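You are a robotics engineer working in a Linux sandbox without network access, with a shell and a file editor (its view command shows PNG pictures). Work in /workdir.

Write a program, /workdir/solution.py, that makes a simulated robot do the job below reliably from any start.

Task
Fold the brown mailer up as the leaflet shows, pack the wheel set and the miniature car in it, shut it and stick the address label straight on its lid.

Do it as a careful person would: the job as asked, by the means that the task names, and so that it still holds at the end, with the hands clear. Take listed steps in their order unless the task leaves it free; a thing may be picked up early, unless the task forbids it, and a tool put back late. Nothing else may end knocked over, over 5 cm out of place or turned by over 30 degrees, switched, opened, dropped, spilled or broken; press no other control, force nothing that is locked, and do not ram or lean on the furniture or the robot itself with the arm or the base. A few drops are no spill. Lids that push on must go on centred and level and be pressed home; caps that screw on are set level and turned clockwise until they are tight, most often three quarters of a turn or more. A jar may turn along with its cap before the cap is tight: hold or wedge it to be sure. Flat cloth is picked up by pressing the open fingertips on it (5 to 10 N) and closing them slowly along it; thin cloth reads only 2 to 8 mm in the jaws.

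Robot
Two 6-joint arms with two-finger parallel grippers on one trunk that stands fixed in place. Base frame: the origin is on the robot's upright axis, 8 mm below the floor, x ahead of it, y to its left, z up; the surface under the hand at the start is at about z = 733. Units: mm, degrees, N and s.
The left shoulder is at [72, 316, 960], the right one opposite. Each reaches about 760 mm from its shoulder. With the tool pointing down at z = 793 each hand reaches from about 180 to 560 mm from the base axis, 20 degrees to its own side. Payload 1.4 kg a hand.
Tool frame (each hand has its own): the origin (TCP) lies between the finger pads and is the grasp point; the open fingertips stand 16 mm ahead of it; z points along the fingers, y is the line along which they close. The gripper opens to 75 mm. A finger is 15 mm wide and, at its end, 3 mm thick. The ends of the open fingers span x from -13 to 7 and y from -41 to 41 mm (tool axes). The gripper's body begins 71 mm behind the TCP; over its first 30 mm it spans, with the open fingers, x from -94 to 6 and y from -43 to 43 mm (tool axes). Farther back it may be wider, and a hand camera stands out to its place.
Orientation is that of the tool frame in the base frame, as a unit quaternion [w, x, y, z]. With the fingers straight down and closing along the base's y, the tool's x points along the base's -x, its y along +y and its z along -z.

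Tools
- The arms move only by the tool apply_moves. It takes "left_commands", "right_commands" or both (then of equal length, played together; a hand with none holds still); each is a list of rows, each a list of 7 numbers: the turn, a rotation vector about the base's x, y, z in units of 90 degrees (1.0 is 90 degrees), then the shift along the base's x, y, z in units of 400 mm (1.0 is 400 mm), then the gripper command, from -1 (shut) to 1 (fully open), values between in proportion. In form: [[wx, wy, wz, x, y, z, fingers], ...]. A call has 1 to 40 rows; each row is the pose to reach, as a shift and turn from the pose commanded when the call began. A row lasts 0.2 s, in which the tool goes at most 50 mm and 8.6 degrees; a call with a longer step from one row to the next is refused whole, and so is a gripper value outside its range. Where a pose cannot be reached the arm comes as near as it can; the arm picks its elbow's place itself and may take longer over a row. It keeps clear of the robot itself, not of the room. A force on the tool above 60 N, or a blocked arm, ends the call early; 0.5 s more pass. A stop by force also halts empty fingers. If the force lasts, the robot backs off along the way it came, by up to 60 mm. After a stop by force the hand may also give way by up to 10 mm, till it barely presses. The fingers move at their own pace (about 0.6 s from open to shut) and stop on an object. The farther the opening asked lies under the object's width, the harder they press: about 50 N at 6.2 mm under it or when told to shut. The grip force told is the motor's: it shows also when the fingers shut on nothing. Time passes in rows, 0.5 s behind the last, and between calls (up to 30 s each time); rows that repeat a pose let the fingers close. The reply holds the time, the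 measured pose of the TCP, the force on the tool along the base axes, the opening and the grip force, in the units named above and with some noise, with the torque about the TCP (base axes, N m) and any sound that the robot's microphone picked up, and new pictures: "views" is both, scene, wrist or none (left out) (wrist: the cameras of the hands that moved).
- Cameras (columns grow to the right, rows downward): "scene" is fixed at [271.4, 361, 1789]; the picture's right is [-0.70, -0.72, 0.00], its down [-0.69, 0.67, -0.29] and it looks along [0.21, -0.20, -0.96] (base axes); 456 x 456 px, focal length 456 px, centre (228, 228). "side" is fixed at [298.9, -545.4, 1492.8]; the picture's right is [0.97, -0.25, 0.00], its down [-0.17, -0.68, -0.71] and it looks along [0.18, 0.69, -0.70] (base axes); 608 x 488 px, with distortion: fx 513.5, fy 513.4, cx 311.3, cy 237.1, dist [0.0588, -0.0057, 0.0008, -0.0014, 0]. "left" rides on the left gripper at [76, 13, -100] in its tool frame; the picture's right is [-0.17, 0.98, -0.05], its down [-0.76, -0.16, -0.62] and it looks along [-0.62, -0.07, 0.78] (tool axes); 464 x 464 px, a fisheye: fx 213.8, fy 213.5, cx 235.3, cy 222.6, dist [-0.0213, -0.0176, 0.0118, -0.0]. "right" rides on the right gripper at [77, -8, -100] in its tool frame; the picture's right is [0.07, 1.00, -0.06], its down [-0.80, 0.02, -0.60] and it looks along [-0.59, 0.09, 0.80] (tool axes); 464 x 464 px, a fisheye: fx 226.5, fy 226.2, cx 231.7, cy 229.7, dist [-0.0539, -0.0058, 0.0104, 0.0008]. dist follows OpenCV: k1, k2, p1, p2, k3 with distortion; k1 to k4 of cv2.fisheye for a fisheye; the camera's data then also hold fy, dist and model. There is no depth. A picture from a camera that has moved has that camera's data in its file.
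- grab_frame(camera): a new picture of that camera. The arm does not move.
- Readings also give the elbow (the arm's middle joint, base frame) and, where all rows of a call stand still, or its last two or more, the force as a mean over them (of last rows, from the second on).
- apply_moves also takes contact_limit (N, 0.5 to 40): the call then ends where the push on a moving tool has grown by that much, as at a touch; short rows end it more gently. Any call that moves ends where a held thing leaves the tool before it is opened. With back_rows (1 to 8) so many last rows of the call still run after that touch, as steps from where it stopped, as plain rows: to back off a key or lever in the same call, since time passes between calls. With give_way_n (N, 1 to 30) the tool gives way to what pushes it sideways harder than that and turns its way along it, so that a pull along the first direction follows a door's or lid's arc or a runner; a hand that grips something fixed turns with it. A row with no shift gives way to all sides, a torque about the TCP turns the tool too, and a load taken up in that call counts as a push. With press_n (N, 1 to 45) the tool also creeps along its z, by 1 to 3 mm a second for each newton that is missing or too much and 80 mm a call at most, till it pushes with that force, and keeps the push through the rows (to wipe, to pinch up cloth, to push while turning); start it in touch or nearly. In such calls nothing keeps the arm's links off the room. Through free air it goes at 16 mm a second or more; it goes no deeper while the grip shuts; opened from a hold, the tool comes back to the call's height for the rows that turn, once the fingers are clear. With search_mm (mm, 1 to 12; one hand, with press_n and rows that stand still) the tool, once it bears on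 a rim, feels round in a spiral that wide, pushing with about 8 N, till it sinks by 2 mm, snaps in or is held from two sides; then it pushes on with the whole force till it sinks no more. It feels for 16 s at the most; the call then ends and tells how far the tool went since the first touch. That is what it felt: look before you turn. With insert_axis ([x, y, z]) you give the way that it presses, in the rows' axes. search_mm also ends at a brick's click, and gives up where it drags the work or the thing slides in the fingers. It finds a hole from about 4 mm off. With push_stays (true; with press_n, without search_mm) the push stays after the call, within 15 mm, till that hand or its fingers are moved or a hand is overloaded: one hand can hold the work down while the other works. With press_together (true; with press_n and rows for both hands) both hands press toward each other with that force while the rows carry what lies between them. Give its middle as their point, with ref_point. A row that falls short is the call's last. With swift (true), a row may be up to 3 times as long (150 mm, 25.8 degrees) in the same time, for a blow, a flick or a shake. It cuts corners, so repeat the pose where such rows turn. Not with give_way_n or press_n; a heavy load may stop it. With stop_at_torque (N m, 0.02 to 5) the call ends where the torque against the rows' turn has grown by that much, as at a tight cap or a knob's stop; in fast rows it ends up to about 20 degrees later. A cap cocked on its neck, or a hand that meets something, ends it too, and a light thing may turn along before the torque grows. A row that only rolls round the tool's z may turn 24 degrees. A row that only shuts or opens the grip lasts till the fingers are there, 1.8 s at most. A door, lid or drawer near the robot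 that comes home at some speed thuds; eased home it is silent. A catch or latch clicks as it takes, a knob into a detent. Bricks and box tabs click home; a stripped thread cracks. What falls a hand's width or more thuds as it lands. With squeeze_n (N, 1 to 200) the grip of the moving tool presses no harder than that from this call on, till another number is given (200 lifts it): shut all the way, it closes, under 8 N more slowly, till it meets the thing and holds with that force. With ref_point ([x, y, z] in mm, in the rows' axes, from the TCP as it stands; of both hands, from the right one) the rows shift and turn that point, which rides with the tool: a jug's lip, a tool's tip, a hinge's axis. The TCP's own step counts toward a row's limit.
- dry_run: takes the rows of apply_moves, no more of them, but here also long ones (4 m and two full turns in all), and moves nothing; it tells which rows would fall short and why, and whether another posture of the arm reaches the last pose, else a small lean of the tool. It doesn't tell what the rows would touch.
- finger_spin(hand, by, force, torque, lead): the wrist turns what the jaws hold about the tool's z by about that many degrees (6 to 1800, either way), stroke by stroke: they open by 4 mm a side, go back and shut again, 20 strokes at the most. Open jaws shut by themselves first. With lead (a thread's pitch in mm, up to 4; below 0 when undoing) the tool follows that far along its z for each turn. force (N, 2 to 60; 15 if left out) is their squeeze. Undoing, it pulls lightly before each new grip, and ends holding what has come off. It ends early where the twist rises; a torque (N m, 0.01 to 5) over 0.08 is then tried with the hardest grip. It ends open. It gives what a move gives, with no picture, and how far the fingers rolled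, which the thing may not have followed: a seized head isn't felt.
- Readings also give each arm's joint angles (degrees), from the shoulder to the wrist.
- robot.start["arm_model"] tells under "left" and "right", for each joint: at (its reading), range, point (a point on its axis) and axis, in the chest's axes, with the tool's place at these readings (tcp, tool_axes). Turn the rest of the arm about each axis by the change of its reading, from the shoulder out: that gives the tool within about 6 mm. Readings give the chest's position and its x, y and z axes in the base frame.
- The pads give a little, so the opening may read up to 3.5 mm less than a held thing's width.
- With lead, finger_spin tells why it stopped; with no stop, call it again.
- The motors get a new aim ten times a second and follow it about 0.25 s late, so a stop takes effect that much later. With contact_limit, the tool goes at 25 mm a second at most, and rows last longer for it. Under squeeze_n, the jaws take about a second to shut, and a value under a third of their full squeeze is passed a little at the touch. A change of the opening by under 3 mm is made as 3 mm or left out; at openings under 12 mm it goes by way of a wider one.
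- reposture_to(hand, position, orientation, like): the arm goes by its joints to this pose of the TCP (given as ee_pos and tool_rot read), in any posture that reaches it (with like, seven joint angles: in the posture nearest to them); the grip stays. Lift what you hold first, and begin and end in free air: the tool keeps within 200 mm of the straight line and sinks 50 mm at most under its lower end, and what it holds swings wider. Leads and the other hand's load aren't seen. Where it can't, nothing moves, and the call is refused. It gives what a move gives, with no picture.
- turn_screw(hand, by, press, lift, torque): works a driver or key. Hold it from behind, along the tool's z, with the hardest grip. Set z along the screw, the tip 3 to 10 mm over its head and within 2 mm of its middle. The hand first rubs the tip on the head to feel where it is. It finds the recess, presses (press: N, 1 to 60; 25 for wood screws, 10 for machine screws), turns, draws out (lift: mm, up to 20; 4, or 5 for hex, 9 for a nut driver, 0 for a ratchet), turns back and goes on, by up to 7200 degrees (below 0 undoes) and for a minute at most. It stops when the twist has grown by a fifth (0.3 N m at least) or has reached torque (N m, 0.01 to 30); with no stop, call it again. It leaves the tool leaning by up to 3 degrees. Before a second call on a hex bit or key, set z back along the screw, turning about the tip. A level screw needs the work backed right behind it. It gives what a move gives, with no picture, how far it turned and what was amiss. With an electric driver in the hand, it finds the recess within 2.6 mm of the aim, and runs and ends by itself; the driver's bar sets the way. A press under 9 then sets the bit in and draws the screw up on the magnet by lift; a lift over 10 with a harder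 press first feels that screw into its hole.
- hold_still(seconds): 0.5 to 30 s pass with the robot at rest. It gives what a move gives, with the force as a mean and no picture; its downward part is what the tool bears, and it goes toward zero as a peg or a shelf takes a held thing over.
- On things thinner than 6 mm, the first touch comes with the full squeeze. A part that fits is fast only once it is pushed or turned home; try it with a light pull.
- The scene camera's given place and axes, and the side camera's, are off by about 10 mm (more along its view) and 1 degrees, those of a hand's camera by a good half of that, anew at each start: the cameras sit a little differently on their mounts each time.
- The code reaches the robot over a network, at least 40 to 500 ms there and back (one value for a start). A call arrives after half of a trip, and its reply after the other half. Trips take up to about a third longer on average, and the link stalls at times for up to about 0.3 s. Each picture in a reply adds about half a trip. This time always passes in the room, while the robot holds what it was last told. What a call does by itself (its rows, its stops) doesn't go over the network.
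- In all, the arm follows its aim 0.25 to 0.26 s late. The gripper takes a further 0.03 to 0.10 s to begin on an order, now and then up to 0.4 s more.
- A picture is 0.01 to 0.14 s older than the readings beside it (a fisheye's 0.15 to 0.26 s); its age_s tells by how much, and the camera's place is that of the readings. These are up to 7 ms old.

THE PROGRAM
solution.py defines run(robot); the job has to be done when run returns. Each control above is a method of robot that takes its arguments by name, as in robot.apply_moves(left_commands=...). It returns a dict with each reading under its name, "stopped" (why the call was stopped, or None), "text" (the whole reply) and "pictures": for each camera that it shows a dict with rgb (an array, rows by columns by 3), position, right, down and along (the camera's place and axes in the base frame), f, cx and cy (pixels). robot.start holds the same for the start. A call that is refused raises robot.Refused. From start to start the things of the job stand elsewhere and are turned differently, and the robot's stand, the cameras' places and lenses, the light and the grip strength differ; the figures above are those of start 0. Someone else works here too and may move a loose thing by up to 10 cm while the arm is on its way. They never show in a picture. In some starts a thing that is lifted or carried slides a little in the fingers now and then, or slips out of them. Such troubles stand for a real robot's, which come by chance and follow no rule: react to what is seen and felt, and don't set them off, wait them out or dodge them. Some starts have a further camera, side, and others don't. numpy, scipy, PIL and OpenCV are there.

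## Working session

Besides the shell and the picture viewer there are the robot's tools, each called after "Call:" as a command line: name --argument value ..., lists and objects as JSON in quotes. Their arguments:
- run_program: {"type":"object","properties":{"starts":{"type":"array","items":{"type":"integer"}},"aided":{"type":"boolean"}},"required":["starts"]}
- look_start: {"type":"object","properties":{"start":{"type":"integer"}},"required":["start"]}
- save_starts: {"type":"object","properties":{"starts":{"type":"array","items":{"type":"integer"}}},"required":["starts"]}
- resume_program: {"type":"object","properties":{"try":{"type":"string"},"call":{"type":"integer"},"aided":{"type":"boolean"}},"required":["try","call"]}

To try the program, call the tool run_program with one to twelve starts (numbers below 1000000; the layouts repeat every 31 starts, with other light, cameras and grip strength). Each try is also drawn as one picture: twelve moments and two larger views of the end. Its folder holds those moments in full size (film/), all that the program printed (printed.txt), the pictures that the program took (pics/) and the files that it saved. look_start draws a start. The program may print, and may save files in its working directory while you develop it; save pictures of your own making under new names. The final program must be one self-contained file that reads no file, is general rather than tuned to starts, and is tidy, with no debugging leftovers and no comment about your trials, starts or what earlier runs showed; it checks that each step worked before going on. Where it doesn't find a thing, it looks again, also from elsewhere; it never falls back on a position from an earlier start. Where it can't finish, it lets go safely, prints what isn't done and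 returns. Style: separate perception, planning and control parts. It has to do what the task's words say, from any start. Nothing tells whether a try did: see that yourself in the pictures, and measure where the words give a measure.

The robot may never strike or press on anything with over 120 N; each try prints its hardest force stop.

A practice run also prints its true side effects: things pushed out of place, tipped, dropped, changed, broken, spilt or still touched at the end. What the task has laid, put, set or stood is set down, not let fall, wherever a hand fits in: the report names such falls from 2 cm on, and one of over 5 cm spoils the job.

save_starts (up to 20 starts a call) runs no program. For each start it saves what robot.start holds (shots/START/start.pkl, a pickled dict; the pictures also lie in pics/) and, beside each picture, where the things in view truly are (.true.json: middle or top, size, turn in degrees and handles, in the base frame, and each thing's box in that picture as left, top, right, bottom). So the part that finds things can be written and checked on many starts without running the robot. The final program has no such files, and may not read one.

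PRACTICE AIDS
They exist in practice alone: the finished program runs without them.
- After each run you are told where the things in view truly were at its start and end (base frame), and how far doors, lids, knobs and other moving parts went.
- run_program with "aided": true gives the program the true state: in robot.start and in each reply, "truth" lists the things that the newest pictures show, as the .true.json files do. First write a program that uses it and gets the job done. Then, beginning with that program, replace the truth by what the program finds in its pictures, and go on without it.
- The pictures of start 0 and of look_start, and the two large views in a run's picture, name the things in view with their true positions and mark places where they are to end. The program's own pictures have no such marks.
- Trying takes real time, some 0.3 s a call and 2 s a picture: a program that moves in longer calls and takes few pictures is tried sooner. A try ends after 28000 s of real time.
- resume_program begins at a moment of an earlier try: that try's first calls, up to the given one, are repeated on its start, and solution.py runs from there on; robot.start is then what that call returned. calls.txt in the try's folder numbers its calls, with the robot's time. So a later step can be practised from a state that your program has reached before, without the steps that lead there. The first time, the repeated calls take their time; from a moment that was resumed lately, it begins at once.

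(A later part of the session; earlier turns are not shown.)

```bash
cd /workdir && ls && wc -l src/*.py && cat mk.sh && cat o.sh && cat exp/g.py && cat tools/lint.py
```

```text
__pycache__
cal_off.pkl
exp
layouts.pkl
mk.sh
o.sh
o2.sh
old
pics
runs
shots
solution.py
src
src_077
src_079
src_096
src_107
src_114
src_116
src_118
start0
tools
v
   121 src/10_geometry.py
   138 src/20_arm.py
   123 src/30_mailer.py
    44 src/35_things.py
    93 src/40_camera.py
   139 src/42_fit.py
   107 src/44_track.py
   129 src/46_site.py
    71 src/50_paths.py
   324 src/52_folds.py
   158 src/54_goods.py
   195 src/56_stations.py
   209 src/60_control.py
   643 src/70_job.py
    37 src/base0.py
    95 src/dev.py
    33 src/kin0.py
  2659 total
#!/bin/bash
cd /workdir; cat src/[0-9]*.py src/dev.py "$@" > solution.py; python3 tools/lint.py
#!/bin/bash
cd /workdir; n=${1:-$(ls -d runs/* | tail -1 | cut -c6-8)}; for d in runs/${n}*; do echo; echo "=== $d"; sed -e 's/^== checkpoint \(.*\) call \([0-9]*\).*/[\1 \2]/' -e '/^calibration/d' -e '/heard: click, click$/d' -e '/l\[ -90 -100  102/d' -e '/^blank/d' -e 's/File "solution.py", line [0-9]*, in //g' -e 's/  */ /g' -e 's/\[ /[/g' -e '/^#[0-9]* hardest press/d' -e 's/\[fold_/[/; s/\[roll_/[/' $d/out.txt | cut -c1-150 | tail -n ${2:-400} | awk '/^\[/{printf "%s",$0; p=1; next} {if(p)print ""; p=0; print}'; done

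LONG={'B':'back','F':'front','lid':'lid','flap':'flap'}
for _n,_s in (('left','l'),('right','r')): LONG.update({_s+'be':_n+' back ear',_s+'fe':_n+' front ear',_s+'O':_n+' outer',_s+'T':_n+' top',_s+'I':_n+' inner',_s+'W':_n+' wing'})
USE_TRUTH=False
class DevJob(Job):
    def __init__(s,robot):
        super().__init__(robot); s.ang={}; s.W=Pose(); s.tb=None; s.nfit=0; s.note()
    def note(s):
        T,a=truth_of(s.robot.moved); s.ang.update(a)
        if 'brown mailer' in T: s.tb=true_box(s.robot.moved); s.tilt=T['brown mailer'].get('tilt',0)
    def play(s,moves,frame=None):
        for m in moves:
            before=dict(s.ang); b=s.tb; super().play([m],frame); s.note(); H=s.arms[m.hand]; R=(frame or s.mailer.pose).R.T
            ch=' '.join('%s=%.0f'%(k,v) for k,v in s.ang.items() if abs(v-before.get(k,0))>=2); e=R@(H.tip.p-H.aim.p)
            if b and (s.tb.gap(b)[0]>6 or s.tb.gap(b)[1]>3 or s.tilt>2) and not (frame and frame.p[0]>100 and s.tb.gap(frame)[0]<12 and s.tilt<3): ch+=' moved%s t%d'%(difference(b,s.tb)[[0,1,5]].round().astype(int),s.tilt)
            t=truth_of(s.robot.moved)[0].get('address label')
            if t and s.verbose and frame and frame.p[2]>s.table_height+50: ch+=' label%s %.0f t%d'%((frame.inverse()@(s.W@t['centre'])).round().astype(int),t['yaw']+s.W.yaw-frame.yaw,t['tilt'])
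            if (ch and s.verbose) or (abs(m.steps[-1].pose.p[0]+15)<.1 and m.steps[-1].push.any() and 40<m.steps[-1].grip<60) or 'moved' in ch or np.abs(e).max()>10: print('   #%d %s%s e%s F%s w%.0f'%(s.robot.n,m.hand[0],m.steps[-1].pose.p.round().astype(int),e.round().astype(int),(-R@H.force).round().astype(int),H.width),ch)
    def calibrate(s,v,d):
        P=super().calibrate(v,d); s.note()
        if s.tb: s.W=s.mailer.pose@s.tb.inverse(); print('blank',s.mailer.pose.p,'%.0f'%s.mailer.pose.yaw,'off',(s.mailer.pose.p-s.tb.p),'%.1f'%s.W.yaw)
        if s.calibration.cost>(100 if s.table else 40): print('cal cost %.0f'%s.calibration.cost)
        if not s.table: s.dump('survey',P,s.mailer)
        return P
    def dump(s,name,P,*more):
        Q=[copy(p) for p in P]
        for p in Q: p.rgb=p.rgb.astype(np.uint8); p.tint=p.light=p.clear=None
        with open(name+'.pkl','wb') as f: _P(f).dump((Q,s.palettes,*more))
    def fit(s,P,expected,ranges):
        s.note(); f=super().fit(P,expected,ranges); true=s.tb and Mailer(s.W@s.tb,{LONG[k]:v for k,v in s.ang.items() if abs(v)>=1 or LONG[k] in expected.angles})
        if true: true.pose.p[2]=s.table_height
        s.dump('fit_%03d'%s.robot.n,P,expected,ranges,true)
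        if not true: print(' #%d fit %.2f'%(s.robot.n,f.agreement),f.mailer.pose.p[:2],'%.0f'%f.mailer.pose.yaw,*['%s=%.0f'%(k,f.mailer.angles[n]) for k,n in LONG.items() if n in ranges]); return f
        d=difference(true.pose,f.mailer.pose)[[0,1,5]]; off={k:f.mailer.angles.get(n,0) for k,n in LONG.items() if n in ranges and abs(f.mailer.angles[n])>5 and abs(f.mailer.angles[n]-s.ang.get(k,0))>4 or k in truth_of(s.robot.moved)[1] and k[1:] not in 'TI' and abs(f.mailer.angles.get(n,0)-s.ang.get(k,0))>8}
        off={k:v for k,v in off.items() if not (k=='flap' and (s.ang.get(k,0)<0 or s.ang.get('lid',0)>80) or k[1:] in('be','fe') and s.ang.get(k[0]+'O',0)>85)}
        if off or np.abs(d).max()>4 or f.agreement<(.6 if expected.angles else .5): print(' #%d fit %.2f'%(s.robot.n,f.agreement),d.round().astype(int),*['%s=%.0f(%.0f)'%(k,v,s.ang.get(k,0)) for k,v in off.items()])
        if USE_TRUTH: f=type('F',(),dict(mailer=Mailer(f.mailer.pose if np.abs(d).max()<3 or not expected.angles else true.pose,true.angles),good=True))
        return f
    def locate_good(s,name):
        g=super().locate_good(name); t=truth_of(s.robot.moved)[0].get(name)
        if t and (np.abs((g.pose.p-s.W@t['centre'])[:2]).max()>6 or abs(wrap(g.pose.yaw-t['yaw'],180))>5): print(' #%d'%s.robot.n,name[:5],g.pose.p[:2].round(),'%.0f'%g.pose.yaw,g.size[:2].round(),*(('err',(g.pose.p-s.W@t['centre'])[:2],'%.0f'%wrap(g.pose.yaw-t['yaw'],180)) if t else ()))
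        return g
    def survey(s):
        super().survey(); t=s.table; print('table',t.pose.p,'%.0f'%t.pose.yaw,t.depth,'feeder',t.feeder.pose.p[:2],'%.0f'%t.feeder.pose.yaw,'stations',*['%d,%d,%.0f:%.0f'%(*p.p[:2],p.yaw,s.loads[n].cost(p,t)) for n,p in s.stations.items()])
_fl=fit_label
def fit_label(p,pose):
    l,sh=_fl(p,pose); print('label',p.hand[0],difference(pose,l)[[0,1,5]],'%.2f'%sh); return l,sh
LAST=None
VERBOSE=''.split()
HOLDS=lambda: {**{k:v for k,v in globals().items() if k.startswith(('HOLD_','GRIP_')) and isinstance(v,list)},**HOLD_BY_FRONT_WALL,**{'flat'+k:v for k,v in HOLD_BY_FLAT_END.items()}}
@harness
def run(robot):
    name,J=restore(robot); J=J or DevJob(robot); names=[f.__name__ for f in Job.STEPS]
    if name: J.pinch=getattr(J,'pinch',None); J.hold=HOLDS().get(J.hold_name)
    if name=='survey' or name and not getattr(J,'quarter_turn',None): J.plan()
    for n in names[names.index(name)+1 if name else 0:]:
        J.verbose=n in VERBOSE; J.do(getattr(type(J),n)); J.hold_name=next((k for k,v in HOLDS().items() if v is J.hold),None); checkpoint(robot,n,J)
        if n==LAST: return
    J.come_clear()
import ast,builtins,sys,symtable
src=open('/workdir/solution.py').read(); G={}; exec(compile(src,'solution.py','exec'),G); G['workloads'](G['Pinch'](1,0,32))
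def walk(t):
    for s in t.get_symbols():
        if t.get_name()!='top' and s.is_global() and s.is_referenced() and s.get_name() not in G and not hasattr(builtins,s.get_name()): print('UNDEFINED',s.get_name(),'in',t.get_name())
    for c in t.get_children(): walk(c)
walk(symtable.symtable(src,'s','exec'))
T=ast.parse(src); defined={n.name for n in ast.walk(T) if isinstance(n,ast.FunctionDef)}|{n.attr for n in ast.walk(T) if isinstance(n,ast.Attribute) and isinstance(n.ctx,ast.Store)}|{n.id for n in ast.walk(T) if isinstance(n,ast.Name) and isinstance(n.ctx,ast.Store)}
for n in ast.walk(T):
    if isinstance(n,ast.Attribute) and isinstance(n.value,ast.Name) and n.value.id=='self' and n.attr not in defined: print('NO ATTR',n.attr,n.lineno)
```

```bash
cd /workdir && cat src/10_*.py src/20_*.py src/30_*.py src/35_*.py
```

```text
import re
from contextlib import contextmanager, suppress
from copy import copy
from functools import cached_property
from itertools import islice, product

import cv2
import numpy as np
from scipy.ndimage import minimum_filter
from scipy.optimize import least_squares
from scipy.spatial import ConvexHull, cKDTree
from scipy.spatial.transform import Rotation

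# =====================================================================================================
# Geometry
# =====================================================================================================

X, Y, Z = np.eye(3)
LEFT, RIGHT = 'left', 'right'
HANDS = (LEFT, RIGHT)
SIDE = {LEFT: 1, RIGHT: -1}
OTHER = {LEFT: RIGHT, RIGHT: LEFT}


class Failure(Exception):
    """A step that could not be done."""


class Mishap(Exception):
    """A move that went wrong; the step may be tried again."""


def vec(*values):
    return np.array(values, float)


def unit(v):
    v = np.asarray(v, float)
    return v / (np.linalg.norm(v, axis=-1, keepdims=True) + 1e-12)


def cos(degrees):
    return np.cos(np.radians(degrees))


def sin(degrees):
    return np.sin(np.radians(degrees))


def bearing(v):
    return np.degrees(np.arctan2(v[1], v[0]))


def wrap(degrees, period=360.0):
    return (degrees + period / 2) % period - period / 2


def turn(rotation_vector):
    """Rotation matrix of a rotation vector in degrees."""
    return cv2.Rodrigues(np.radians(np.asarray(rotation_vector, float)))[0]


def turn_vector(matrix):
    return np.degrees(Rotation.from_matrix(matrix).as_rotvec())


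class Pose:
    """A rigid transform; `pose @ x` applies it to another pose or to points."""

    def __init__(self, p=(0, 0, 0), R=None):
        self.p = np.array(p, float)
        self.R = np.eye(3) if R is None else R

    def __matmul__(self, other):
        if isinstance(other, Pose):
            return Pose(self.R @ other.p + self.p, self.R @ other.R)
        return np.asarray(other, float) @ self.R.T + self.p

    def inverse(self):
        return Pose(-self.R.T @ self.p, self.R.T)

    def shifted(self, by):
        return Pose(self.p + by, self.R)

    def toward(self, other, share):
        return Pose(self.p + share * (other.p - self.p), turn(share * turn_vector(other.R @ self.R.T)) @ self.R)

    def gap(self, other):
        """Distance and angle to another pose."""
        return np.linalg.norm(other.p - self.p), np.linalg.norm(turn_vector(other.R @ self.R.T))

    @property
    def yaw(self):
        return bearing(self.R[:, 0])


def level_pose(x, y, z, yaw):
    return Pose((x, y, z), turn(yaw * Z))


def level_grid(frame, half_x, half_y, step):
    """Points of a level plane round the origin of a frame, x along the rows of the array and y along its columns."""
    xs, ys = np.meshgrid(np.arange(-half_x, half_x + 1e-6, step), np.arange(-half_y, half_y + 1e-6, step), indexing='ij')
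    return frame @ np.stack([xs, ys, np.zeros_like(xs)], axis=-1)


def box_distance(points, half_size):
    """How far points are from a box round the origin; below zero inside."""
    beyond = np.abs(points) - half_size
    return np.linalg.norm(np.maximum(beyond, 0), axis=-1) + np.minimum(beyond.max(axis=-1), 0)


def nudged(pose, change):
    """The pose, shifted and turned in its own axes."""
    return pose @ Pose(change[:3], turn(change[3:]))


def difference(pose, other):
    """The nudge that leads from one pose to the other."""
    change = pose.inverse() @ other
    return np.r_[change.p, np.degrees(cv2.Rodrigues(change.R)[0][:, 0])]

# =====================================================================================================
# Models: the arms
# =====================================================================================================

SHOULDER_OFFSET, UPPER_ARM, FOREARM, FOREARM_OFFSET, WRIST = 20.0, 264.1, 245.0, 59.9, 73.8
WRIST_TO_TCP = vec(44.0, 0, 166.5)
TCP_TO_TIP = vec(0, 0, 16.0)
JOINT_RANGE = np.array([[-148, 173], [-88, 118], [2, 175], [-88, 88], [2, 178], [-118, 118]], float)
STRETCHED_ELBOW, JOINT_RESERVE = 28.0, 4.0
JOINT_STIFFNESS = np.radians([78, 75, 78, 11, 10.5, 10])
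LASTING_STRENGTH, BRIEF_STRENGTH = vec(15, 15, 15, 5.6, 5.4, 5), vec(18, 18, 18, 5.6, 5.4, 5)
LASTING_LEAD = 175.0
JOINT_GIVE = vec(0.07, 0.06, 0.06, 0.33, 0.33, 0.33)
JOINT_FRICTION = vec(0.12, 0.22, 0.25, 0.21, 0.2, 0.15)
BODY = ((vec(0, 0, 838), vec(152, 447, 29)), (vec(0, 0, 1006), vec(105, 270, 50)))
OPEN = 75.0
CAMERA_HULL = np.array([(92, y, z) for y in (-28, 28) for z in (-108, -150)], float)


def arm_foot(hand):
    return vec(60, 300 * SIDE[hand], 960)


def arm_chain(hand, q):
    """Pose of the TCP, and a point and the axis of each joint, at the joint angles q."""
    s = SIDE[hand]
    r1 = turn(-s * q[0] * Z)
    r2, r3, r4 = (r1 @ turn(pitch * Y) for pitch in np.cumsum(q[1:4]))
    r5 = r4 @ turn(-s * (q[4] - 90) * X)
    r6 = r5 @ turn(-s * q[5] * Z)
    points = np.cumsum([arm_foot(hand), r1[:, 0] * SHOULDER_OFFSET, r2[:, 2] * UPPER_ARM,
                        r3 @ (-FOREARM_OFFSET, 0, FOREARM), r4[:, 2] * WRIST, np.zeros(3)], axis=0)
    axes = np.array([-s * Z, r1[:, 1], r1[:, 1], r1[:, 1], -s * r4[:, 0], -s * r5[:, 2]])
    return Pose(points[4] + r6 @ WRIST_TO_TCP, r6), points, axes


def arm_joints(hand, p, R):
    """Joint angles for a pose of the TCP, or for arrays of poses; an elbow angle under its range means too far."""
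    s = SIDE[hand]
    x, y, z = np.moveaxis(p - R @ WRIST_TO_TCP - arm_foot(hand), -1, 0)
    yaw = np.arctan2(y, x)
    aside = np.cos(yaw)[..., None] * R[..., 1, :] - np.sin(yaw)[..., None] * R[..., 0, :]
    pitch = np.arctan2(np.cos(yaw) * R[..., 0, 2] + np.sin(yaw) * R[..., 1, 2], R[..., 2, 2]) % (2 * np.pi)
    out = np.hypot(x, y) - SHOULDER_OFFSET - WRIST * np.sin(pitch)
    up = z - WRIST * np.cos(pitch)
    fore = np.hypot(FOREARM, FOREARM_OFFSET)
    stretch = (out ** 2 + up ** 2 - UPPER_ARM ** 2 - fore ** 2) / (2 * UPPER_ARM * fore)
    bend = np.arccos(np.clip(stretch, -1, 1))
    shoulder = np.arctan2(out, up) - np.arctan2(fore * np.sin(bend), UPPER_ARM + fore * np.cos(bend))
    elbow = bend + np.arctan2(FOREARM_OFFSET, FOREARM) - np.maximum(stretch - 1, 0)
    return np.degrees(np.stack([-s * yaw, shoulder, elbow, pitch - shoulder - elbow,
                                np.pi / 2 + s * np.arcsin(np.clip(aside[..., 2], -1, 1)),
                                -s * np.arctan2(aside[..., 0], aside[..., 1])], axis=-1))


def reserves(hand, p, R, offsets=0.0):
    """Degrees that are left to each joint limit at a pose of the TCP; last, the gap to the robot's body in units of 3 mm."""
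    q = arm_joints(hand, p, R) - offsets
    yaw, pitch, wrist = -SIDE[hand] * q[..., 0], q[..., 1:4].sum(axis=-1), p - R @ WRIST_TO_TCP
    forearm = wrist - WRIST * np.stack([sin(pitch) * cos(yaw), sin(pitch) * sin(yaw), cos(pitch)], axis=-1)
    balls = ((forearm, 56), (wrist, 39), (p + R @ vec(-44, 0, -74), 70), (p + R @ vec(84, 0, -137), 20))
    gap = np.min([box_distance(centre - middle, half) - radius for centre, radius in balls for middle, half in BODY], axis=0)
    return np.concatenate([q - JOINT_RANGE[:, 0], JOINT_RANGE[:, 1] - q, q[..., 2:3] - STRETCHED_ELBOW, gap[..., None] / 3], axis=-1)


def gripper_hull(opening):
    """Outer points of the fingers and of the gripper's body, from the point between the fingertips, in tool axes."""
    half = opening / 2
    corners = [(7, half + 2.4, 0), (-7, half + 2.4, 0), (-26, half + 7, 20), (7, half + 13, 40), (-46, half + 13, 40),
               (-70, half + 15, 55), (7, 32, 70), (-100, 30, 65), (7, 62, 78), (-44, 66, 75), (-95, 62, 78), (7, 62, 102),
               (-18, 62, 90), (-44, 62, 102), (-70, 62, 90), (-95, 62, 102), (-12, 32, 200), (-76, 32, 200)]
    return np.array([(x, side * y, -back) for x, y, back in corners for side in (-1, 1)], float)


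def gravity_torques(hand, q):
    """Rough torque of the arm's own weight at each joint, N m."""
    tcp, points, axes = arm_chain(hand, q)
    centres = np.vstack([(points[1:4] + points[2:5]) / 2, points[4] + 20 * tcp.R[:, 2], points[4] + 85 * tcp.R[:, 2]])
    weights = vec(1.3, 1.0, 0.45, 0.4, 0.55) * 9.81e-3
    carried = np.arange(1, 6)[None, :] >= np.arange(6)[:, None]
    levers = ((centres[None] - points[:, None]) * (carried * weights)[..., None]).sum(axis=1)
    return levers[:, 0] * axes[:, 1] - levers[:, 1] * axes[:, 0]


def push_torques(hand, q, point, force):
    """Torque of each joint, N m, for a force on a point of the tool."""
    _, points, axes = arm_chain(hand, q)
    return np.cross(axes, point - points) @ force / 1000


class ArmErrors:
    """How an arm and its camera truly stand, against what its motors read."""

    OFFSET, SAG, PLAY, FOOT, LEAN, EYE = (slice(a, b) for a, b in ((0, 6), (6, 12), (12, 18), (18, 21), (21, 23), (23, 29)))
    TYPICAL = np.r_[np.zeros(6), 0, 0.05, 0.05, 0.25, 0.1, 0, 0.13, 0.0, 0.0, 0.05, 0.07, 0.09,
                    np.zeros(4), -0.5, np.zeros(6)]
    SPREAD = np.r_[0.7, 0.7, 0.7, 2.5, 2.5, 2.5, 1e-3, 0.04, 0.06, 0.3, 0.4, 1e-3, np.full(6, 0.06),
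                   5, 4, 3, 0.25, 0.3, 3.5, 3.5, 8, 0.35, 0.35, 0.35]

    def __init__(self, hand, values=None):
        self.hand = hand
        self.values = self.TYPICAL.copy() if values is None else values
        lean = turn(np.r_[self.values[self.LEAN], 0])
        self.foot = Pose(arm_foot(hand) - lean @ arm_foot(hand) + self.values[self.FOOT], lean)
        self.eye = Pose(self.values[self.EYE][:3], turn(self.values[self.EYE][3:]))

    def joint_errors(self, load, heading):
        return self.values[self.OFFSET] + self.values[self.SAG] * load - self.values[self.PLAY] * heading

    def true_tcp(self, q, heading, load=None):
        """True pose of the TCP at read joint angles; heading is the way each joint last moved."""
        load = gravity_torques(self.hand, q) if load is None else load
        return self.foot @ arm_chain(self.hand, q + self.joint_errors(load, heading))[0]

    def true_joints(self, tip):
        tcp = self.foot.inverse() @ tip @ Pose(-TCP_TO_TIP)
        return arm_joints(self.hand, tcp.p, tcp.R)

    def reserves(self, tip):
        tcp = self.foot.inverse() @ tip @ Pose(-TCP_TO_TIP)
        return reserves(self.hand, tcp.p, tcp.R, self.values[self.OFFSET])

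    def within_reach(self, tip):
        """The pose itself, or turned about the fingertips as little as the joints and the body ask for."""
        if self.reserves(tip).min() >= JOINT_RESERVE:
            return tip

        def misfit(lean):
            return np.r_[lean, 8 * np.minimum(self.reserves(Pose(tip.p, turn(lean) @ tip.R)) - JOINT_RESERVE, 0)]

        outward = np.cross(unit((tip.p - arm_foot(self.hand)) * (1, 1, 0)), Z)
        first = next((lean for lean in range(2, 70, 4)
                      if self.true_joints(Pose(tip.p, turn(lean * outward) @ tip.R))[2] > STRETCHED_ELBOW), 0)
        leaning = Pose(tip.p, turn(least_squares(misfit, first * outward, max_nfev=15).x) @ tip.R)
        if self.reserves(leaning)[:-1].min() < 1:
            raise Mishap('the %s hand cannot reach %s' % (self.hand, tip.p.round()))
        return leaning


# =====================================================================================================
# Models: the mailer
#
# Its frame lies on the table under the middle of its floor: u along its length, v toward the lid, w up.
# =====================================================================================================

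CARD = 3.0
HALF_LENGTH, HALF_DEPTH, HEIGHT = 88.3, 53.5, 64.7
EAR_HINGE, WING_HINGE, TOP_HINGE, INNER_HINGE, INNER_EDGE = 85.0, 77.0, 151.4, 158.1, 220.0
LID_HINGE, FLAP_HINGE, FLAP_EDGE = 116.7, 220.3, 276.0
END = {LEFT: -1, RIGHT: 1}


class Panel:
    """A flat piece of the blank, hinged to its parent along a crease across `outward`, that far from the middle."""

    def __init__(self, parent, outward, crease, outline):
        self.parent, self.axis, self.pivot = parent, np.cross(outward, Z), crease * outward + CARD / 2 * Z
        corners = np.c_[np.array(outline, float), np.full(len(outline), CARD / 2)]
        if np.cross(corners, np.roll(corners, -1, axis=0))[:, 2].sum() < 0:
            corners = corners[::-1]
        self.rim, self.marks, self.tangents = trace(corners)
        self.sides = ConvexHull(corners[:, :2]).equations

    def fold(self, angle):
        rotation = turn(angle * self.axis)
        return Pose(self.pivot - rotation @ self.pivot, rotation)

    def hides(self, points, eye):
        """Which points, given in the frame of the flat panel, it hides from an eye."""
        depth, height = points[:, 2] - CARD / 2, eye[2] - CARD / 2
        crossing = points + (eye - points) * (depth / (depth - height + 1e-9))[:, None]
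        return (depth * np.sign(height) < -1) & np.all(crossing[:, :2] @ self.sides[:, :2].T + self.sides[:, 2] < 2, axis=1)


def trace(corners, spacing=5.0):
    """A closed outline in short pieces; and points along its longer sides, with their directions."""
    rim, marks, tangents = [], [], []
    for start, end in zip(corners, np.roll(corners, -1, axis=0)):
        length, along = np.linalg.norm(end - start), unit(end - start)
        rim += list(np.linspace(start, end, 1 + int(length / 15), endpoint=False))
        for distance in np.linspace(3, length - 3, int(length / spacing)) if length >= 10 else ():
            marks.append(start + distance * along)
            tangents.append(along)
    return np.array(rim), np.array(marks), np.array(tangents)


def cut_panels():
    def whole(half):
        return half + [(-u, v) for u, v in half[::-1]]

    flap_corner = [(50.5 + 22 * cos(a), 254 + 22 * sin(a)) for a in range(0, 91, 18)]
    panels = {
        'floor': Panel(None, X, 0, whole([(HALF_LENGTH, -HALF_DEPTH), (HALF_LENGTH, HALF_DEPTH)])),
        'front': Panel('floor', -Y, HALF_DEPTH,
                       whole([(4, -107.5), (10, -116.6), (EAR_HINGE, -116.6), (EAR_HINGE, -HALF_DEPTH)])),
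        'back': Panel('floor', Y, HALF_DEPTH, whole([(EAR_HINGE, HALF_DEPTH), (EAR_HINGE, LID_HINGE)])),
        'lid': Panel('back', Y, LID_HINGE, whole([(WING_HINGE, LID_HINGE), (WING_HINGE, FLAP_HINGE)])),
        'flap': Panel('lid', Y, FLAP_HINGE, whole([(72.5, FLAP_HINGE)] + flap_corner))}
    ear = [(EAR_HINGE, 56.5), (135, 60), (135, 99), (110, 113), (EAR_HINGE, 114)]
    wing = [(WING_HINGE, 119.5), (90, 122), (100, 127), (110, 135), (120, 146), (131, 161), (131, 192), (WING_HINGE, 212)]
    inner = [(INNER_HINGE, 50), (INNER_EDGE, 48), (INNER_EDGE, 39), (223.5, 37), (223.5, 19), (INNER_EDGE, 17)]
    for side, end in END.items():
        for name, parent, crease, outline in (
                ('front ear', 'front', EAR_HINGE, [(u, -v) for u, v in ear]),
                ('back ear', 'back', EAR_HINGE, ear),
                ('wing', 'lid', WING_HINGE, wing),
                ('outer', 'floor', HALF_LENGTH, [(HALF_LENGTH, HALF_DEPTH), (TOP_HINGE, HALF_DEPTH)]),
                ('top', side + ' outer', TOP_HINGE, [(TOP_HINGE, 50), (INNER_HINGE, 50)]),
                ('inner', side + ' top', INNER_HINGE, inner)):
            if name in ('outer', 'top', 'inner'):
                outline = outline + [(u, -v) for u, v in outline[::-1]]
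            panels[side + ' ' + name] = Panel(parent, end * X, crease, [(end * u, v) for u, v in outline])
    return panels


PANELS = cut_panels()


def held_by_tabs(side):
    return ['back', 'front'] + [side + ' ' + name for name in ('front ear', 'back ear', 'outer', 'top', 'inner')]


class Mailer:
    """Where the mailer stands and how far each panel is folded."""

    def __init__(self, pose, angles=None):
        self.pose, self.angles = pose, dict(angles or {})

    def folded(self, angles):
        return Mailer(self.pose, {**self.angles, **angles})

    @property
    def locked(self):
        """The panels that a locked end wall holds square."""
        return {name for side in END if self.angles.get(side + ' outer', 0) > 80 for name in held_by_tabs(side)}

    @property
    def lid_lean(self):
        """How far the lid leans forward from upright."""
        return self.angles['back'] + self.angles['lid'] - 90

    @cached_property
    def panel_poses(self):
        poses = {None: self.pose}
        for name, panel in PANELS.items():
            angle = self.angles.get(name, 0)
            poses[name] = poses[panel.parent] @ panel.fold(angle) if angle else poses[panel.parent]
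        return [(panel, poses[name]) for name, panel in PANELS.items()]

    def rims(self):
        return [pose @ panel.rim for panel, pose in self.panel_poses]

    def edges(self):
        """Points along the panels' edges, the edges' directions, and the step from there to a face of the card."""
        parts = [(pose @ panel.marks, panel.tangents @ pose.R.T, np.tile(CARD / 2 * pose.R[:, 2], (len(panel.marks), 1)))
                 for panel, pose in self.panel_poses]
        return [np.vstack(column) for column in zip(*parts)]

    def hides(self, points, eye):
        return np.any([panel.hides(pose.inverse() @ points, pose.inverse() @ eye) for panel, pose in self.panel_poses], axis=0)


# =====================================================================================================
# Models: the other things on the table
# =====================================================================================================

WHEEL_SET, CAR = 'wheel set', 'miniature car'
FEEDER_SIZE, LABEL_SIZE, LABEL_ON_FEEDER = vec(120, 118, 75), vec(54, 80), vec(0, -43, 75)
GOODS_HEIGHT, USUAL_TABLE_HEIGHT = 19.0, 727.0


class Block:
    """A box-shaped thing; its pose is that of the middle of its foot."""

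    def __init__(self, pose, size):
        self.pose, self.size = pose, np.array(size, float)

    def distance(self, points):
        return box_distance(self.pose.inverse() @ points, self.size * (0.5, 0.5, 1))

    def footprint(self):
        return level_grid(self.pose, *self.size[:2] / 2, self.size[1] / 4).reshape(-1, 3)


class Table:
    """The free part of the table; its origin lies at the near left corner, with x toward the leaflet."""

    def __init__(self, pose, depth, feeder):
        self.pose, self.depth, self.feeder = pose, depth, feeder

    @property
    def crate(self):
        """The wire crate beyond the left edge stands higher than the table."""
        return Block(self.pose @ Pose((0, 345, 0)), (2000, 600, 90))

    def margin(self, points):
        """How far points lie inside the near and the left edge."""
        local = self.pose.inverse() @ points
        return np.minimum(local[..., 0], -local[..., 1])

    def clearance(self, points):
        """How far points are from the feeder and the leaflet; the label, which comes off at a touch, counts as larger than it is."""
        label = box_distance(self.feeder.pose.inverse() @ points - LABEL_ON_FEEDER, (*LABEL_SIZE / 2, 0)) - 8
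        return np.min([label, self.feeder.distance(points), self.depth - (self.pose.inverse() @ points)[..., 0]], axis=0)
```

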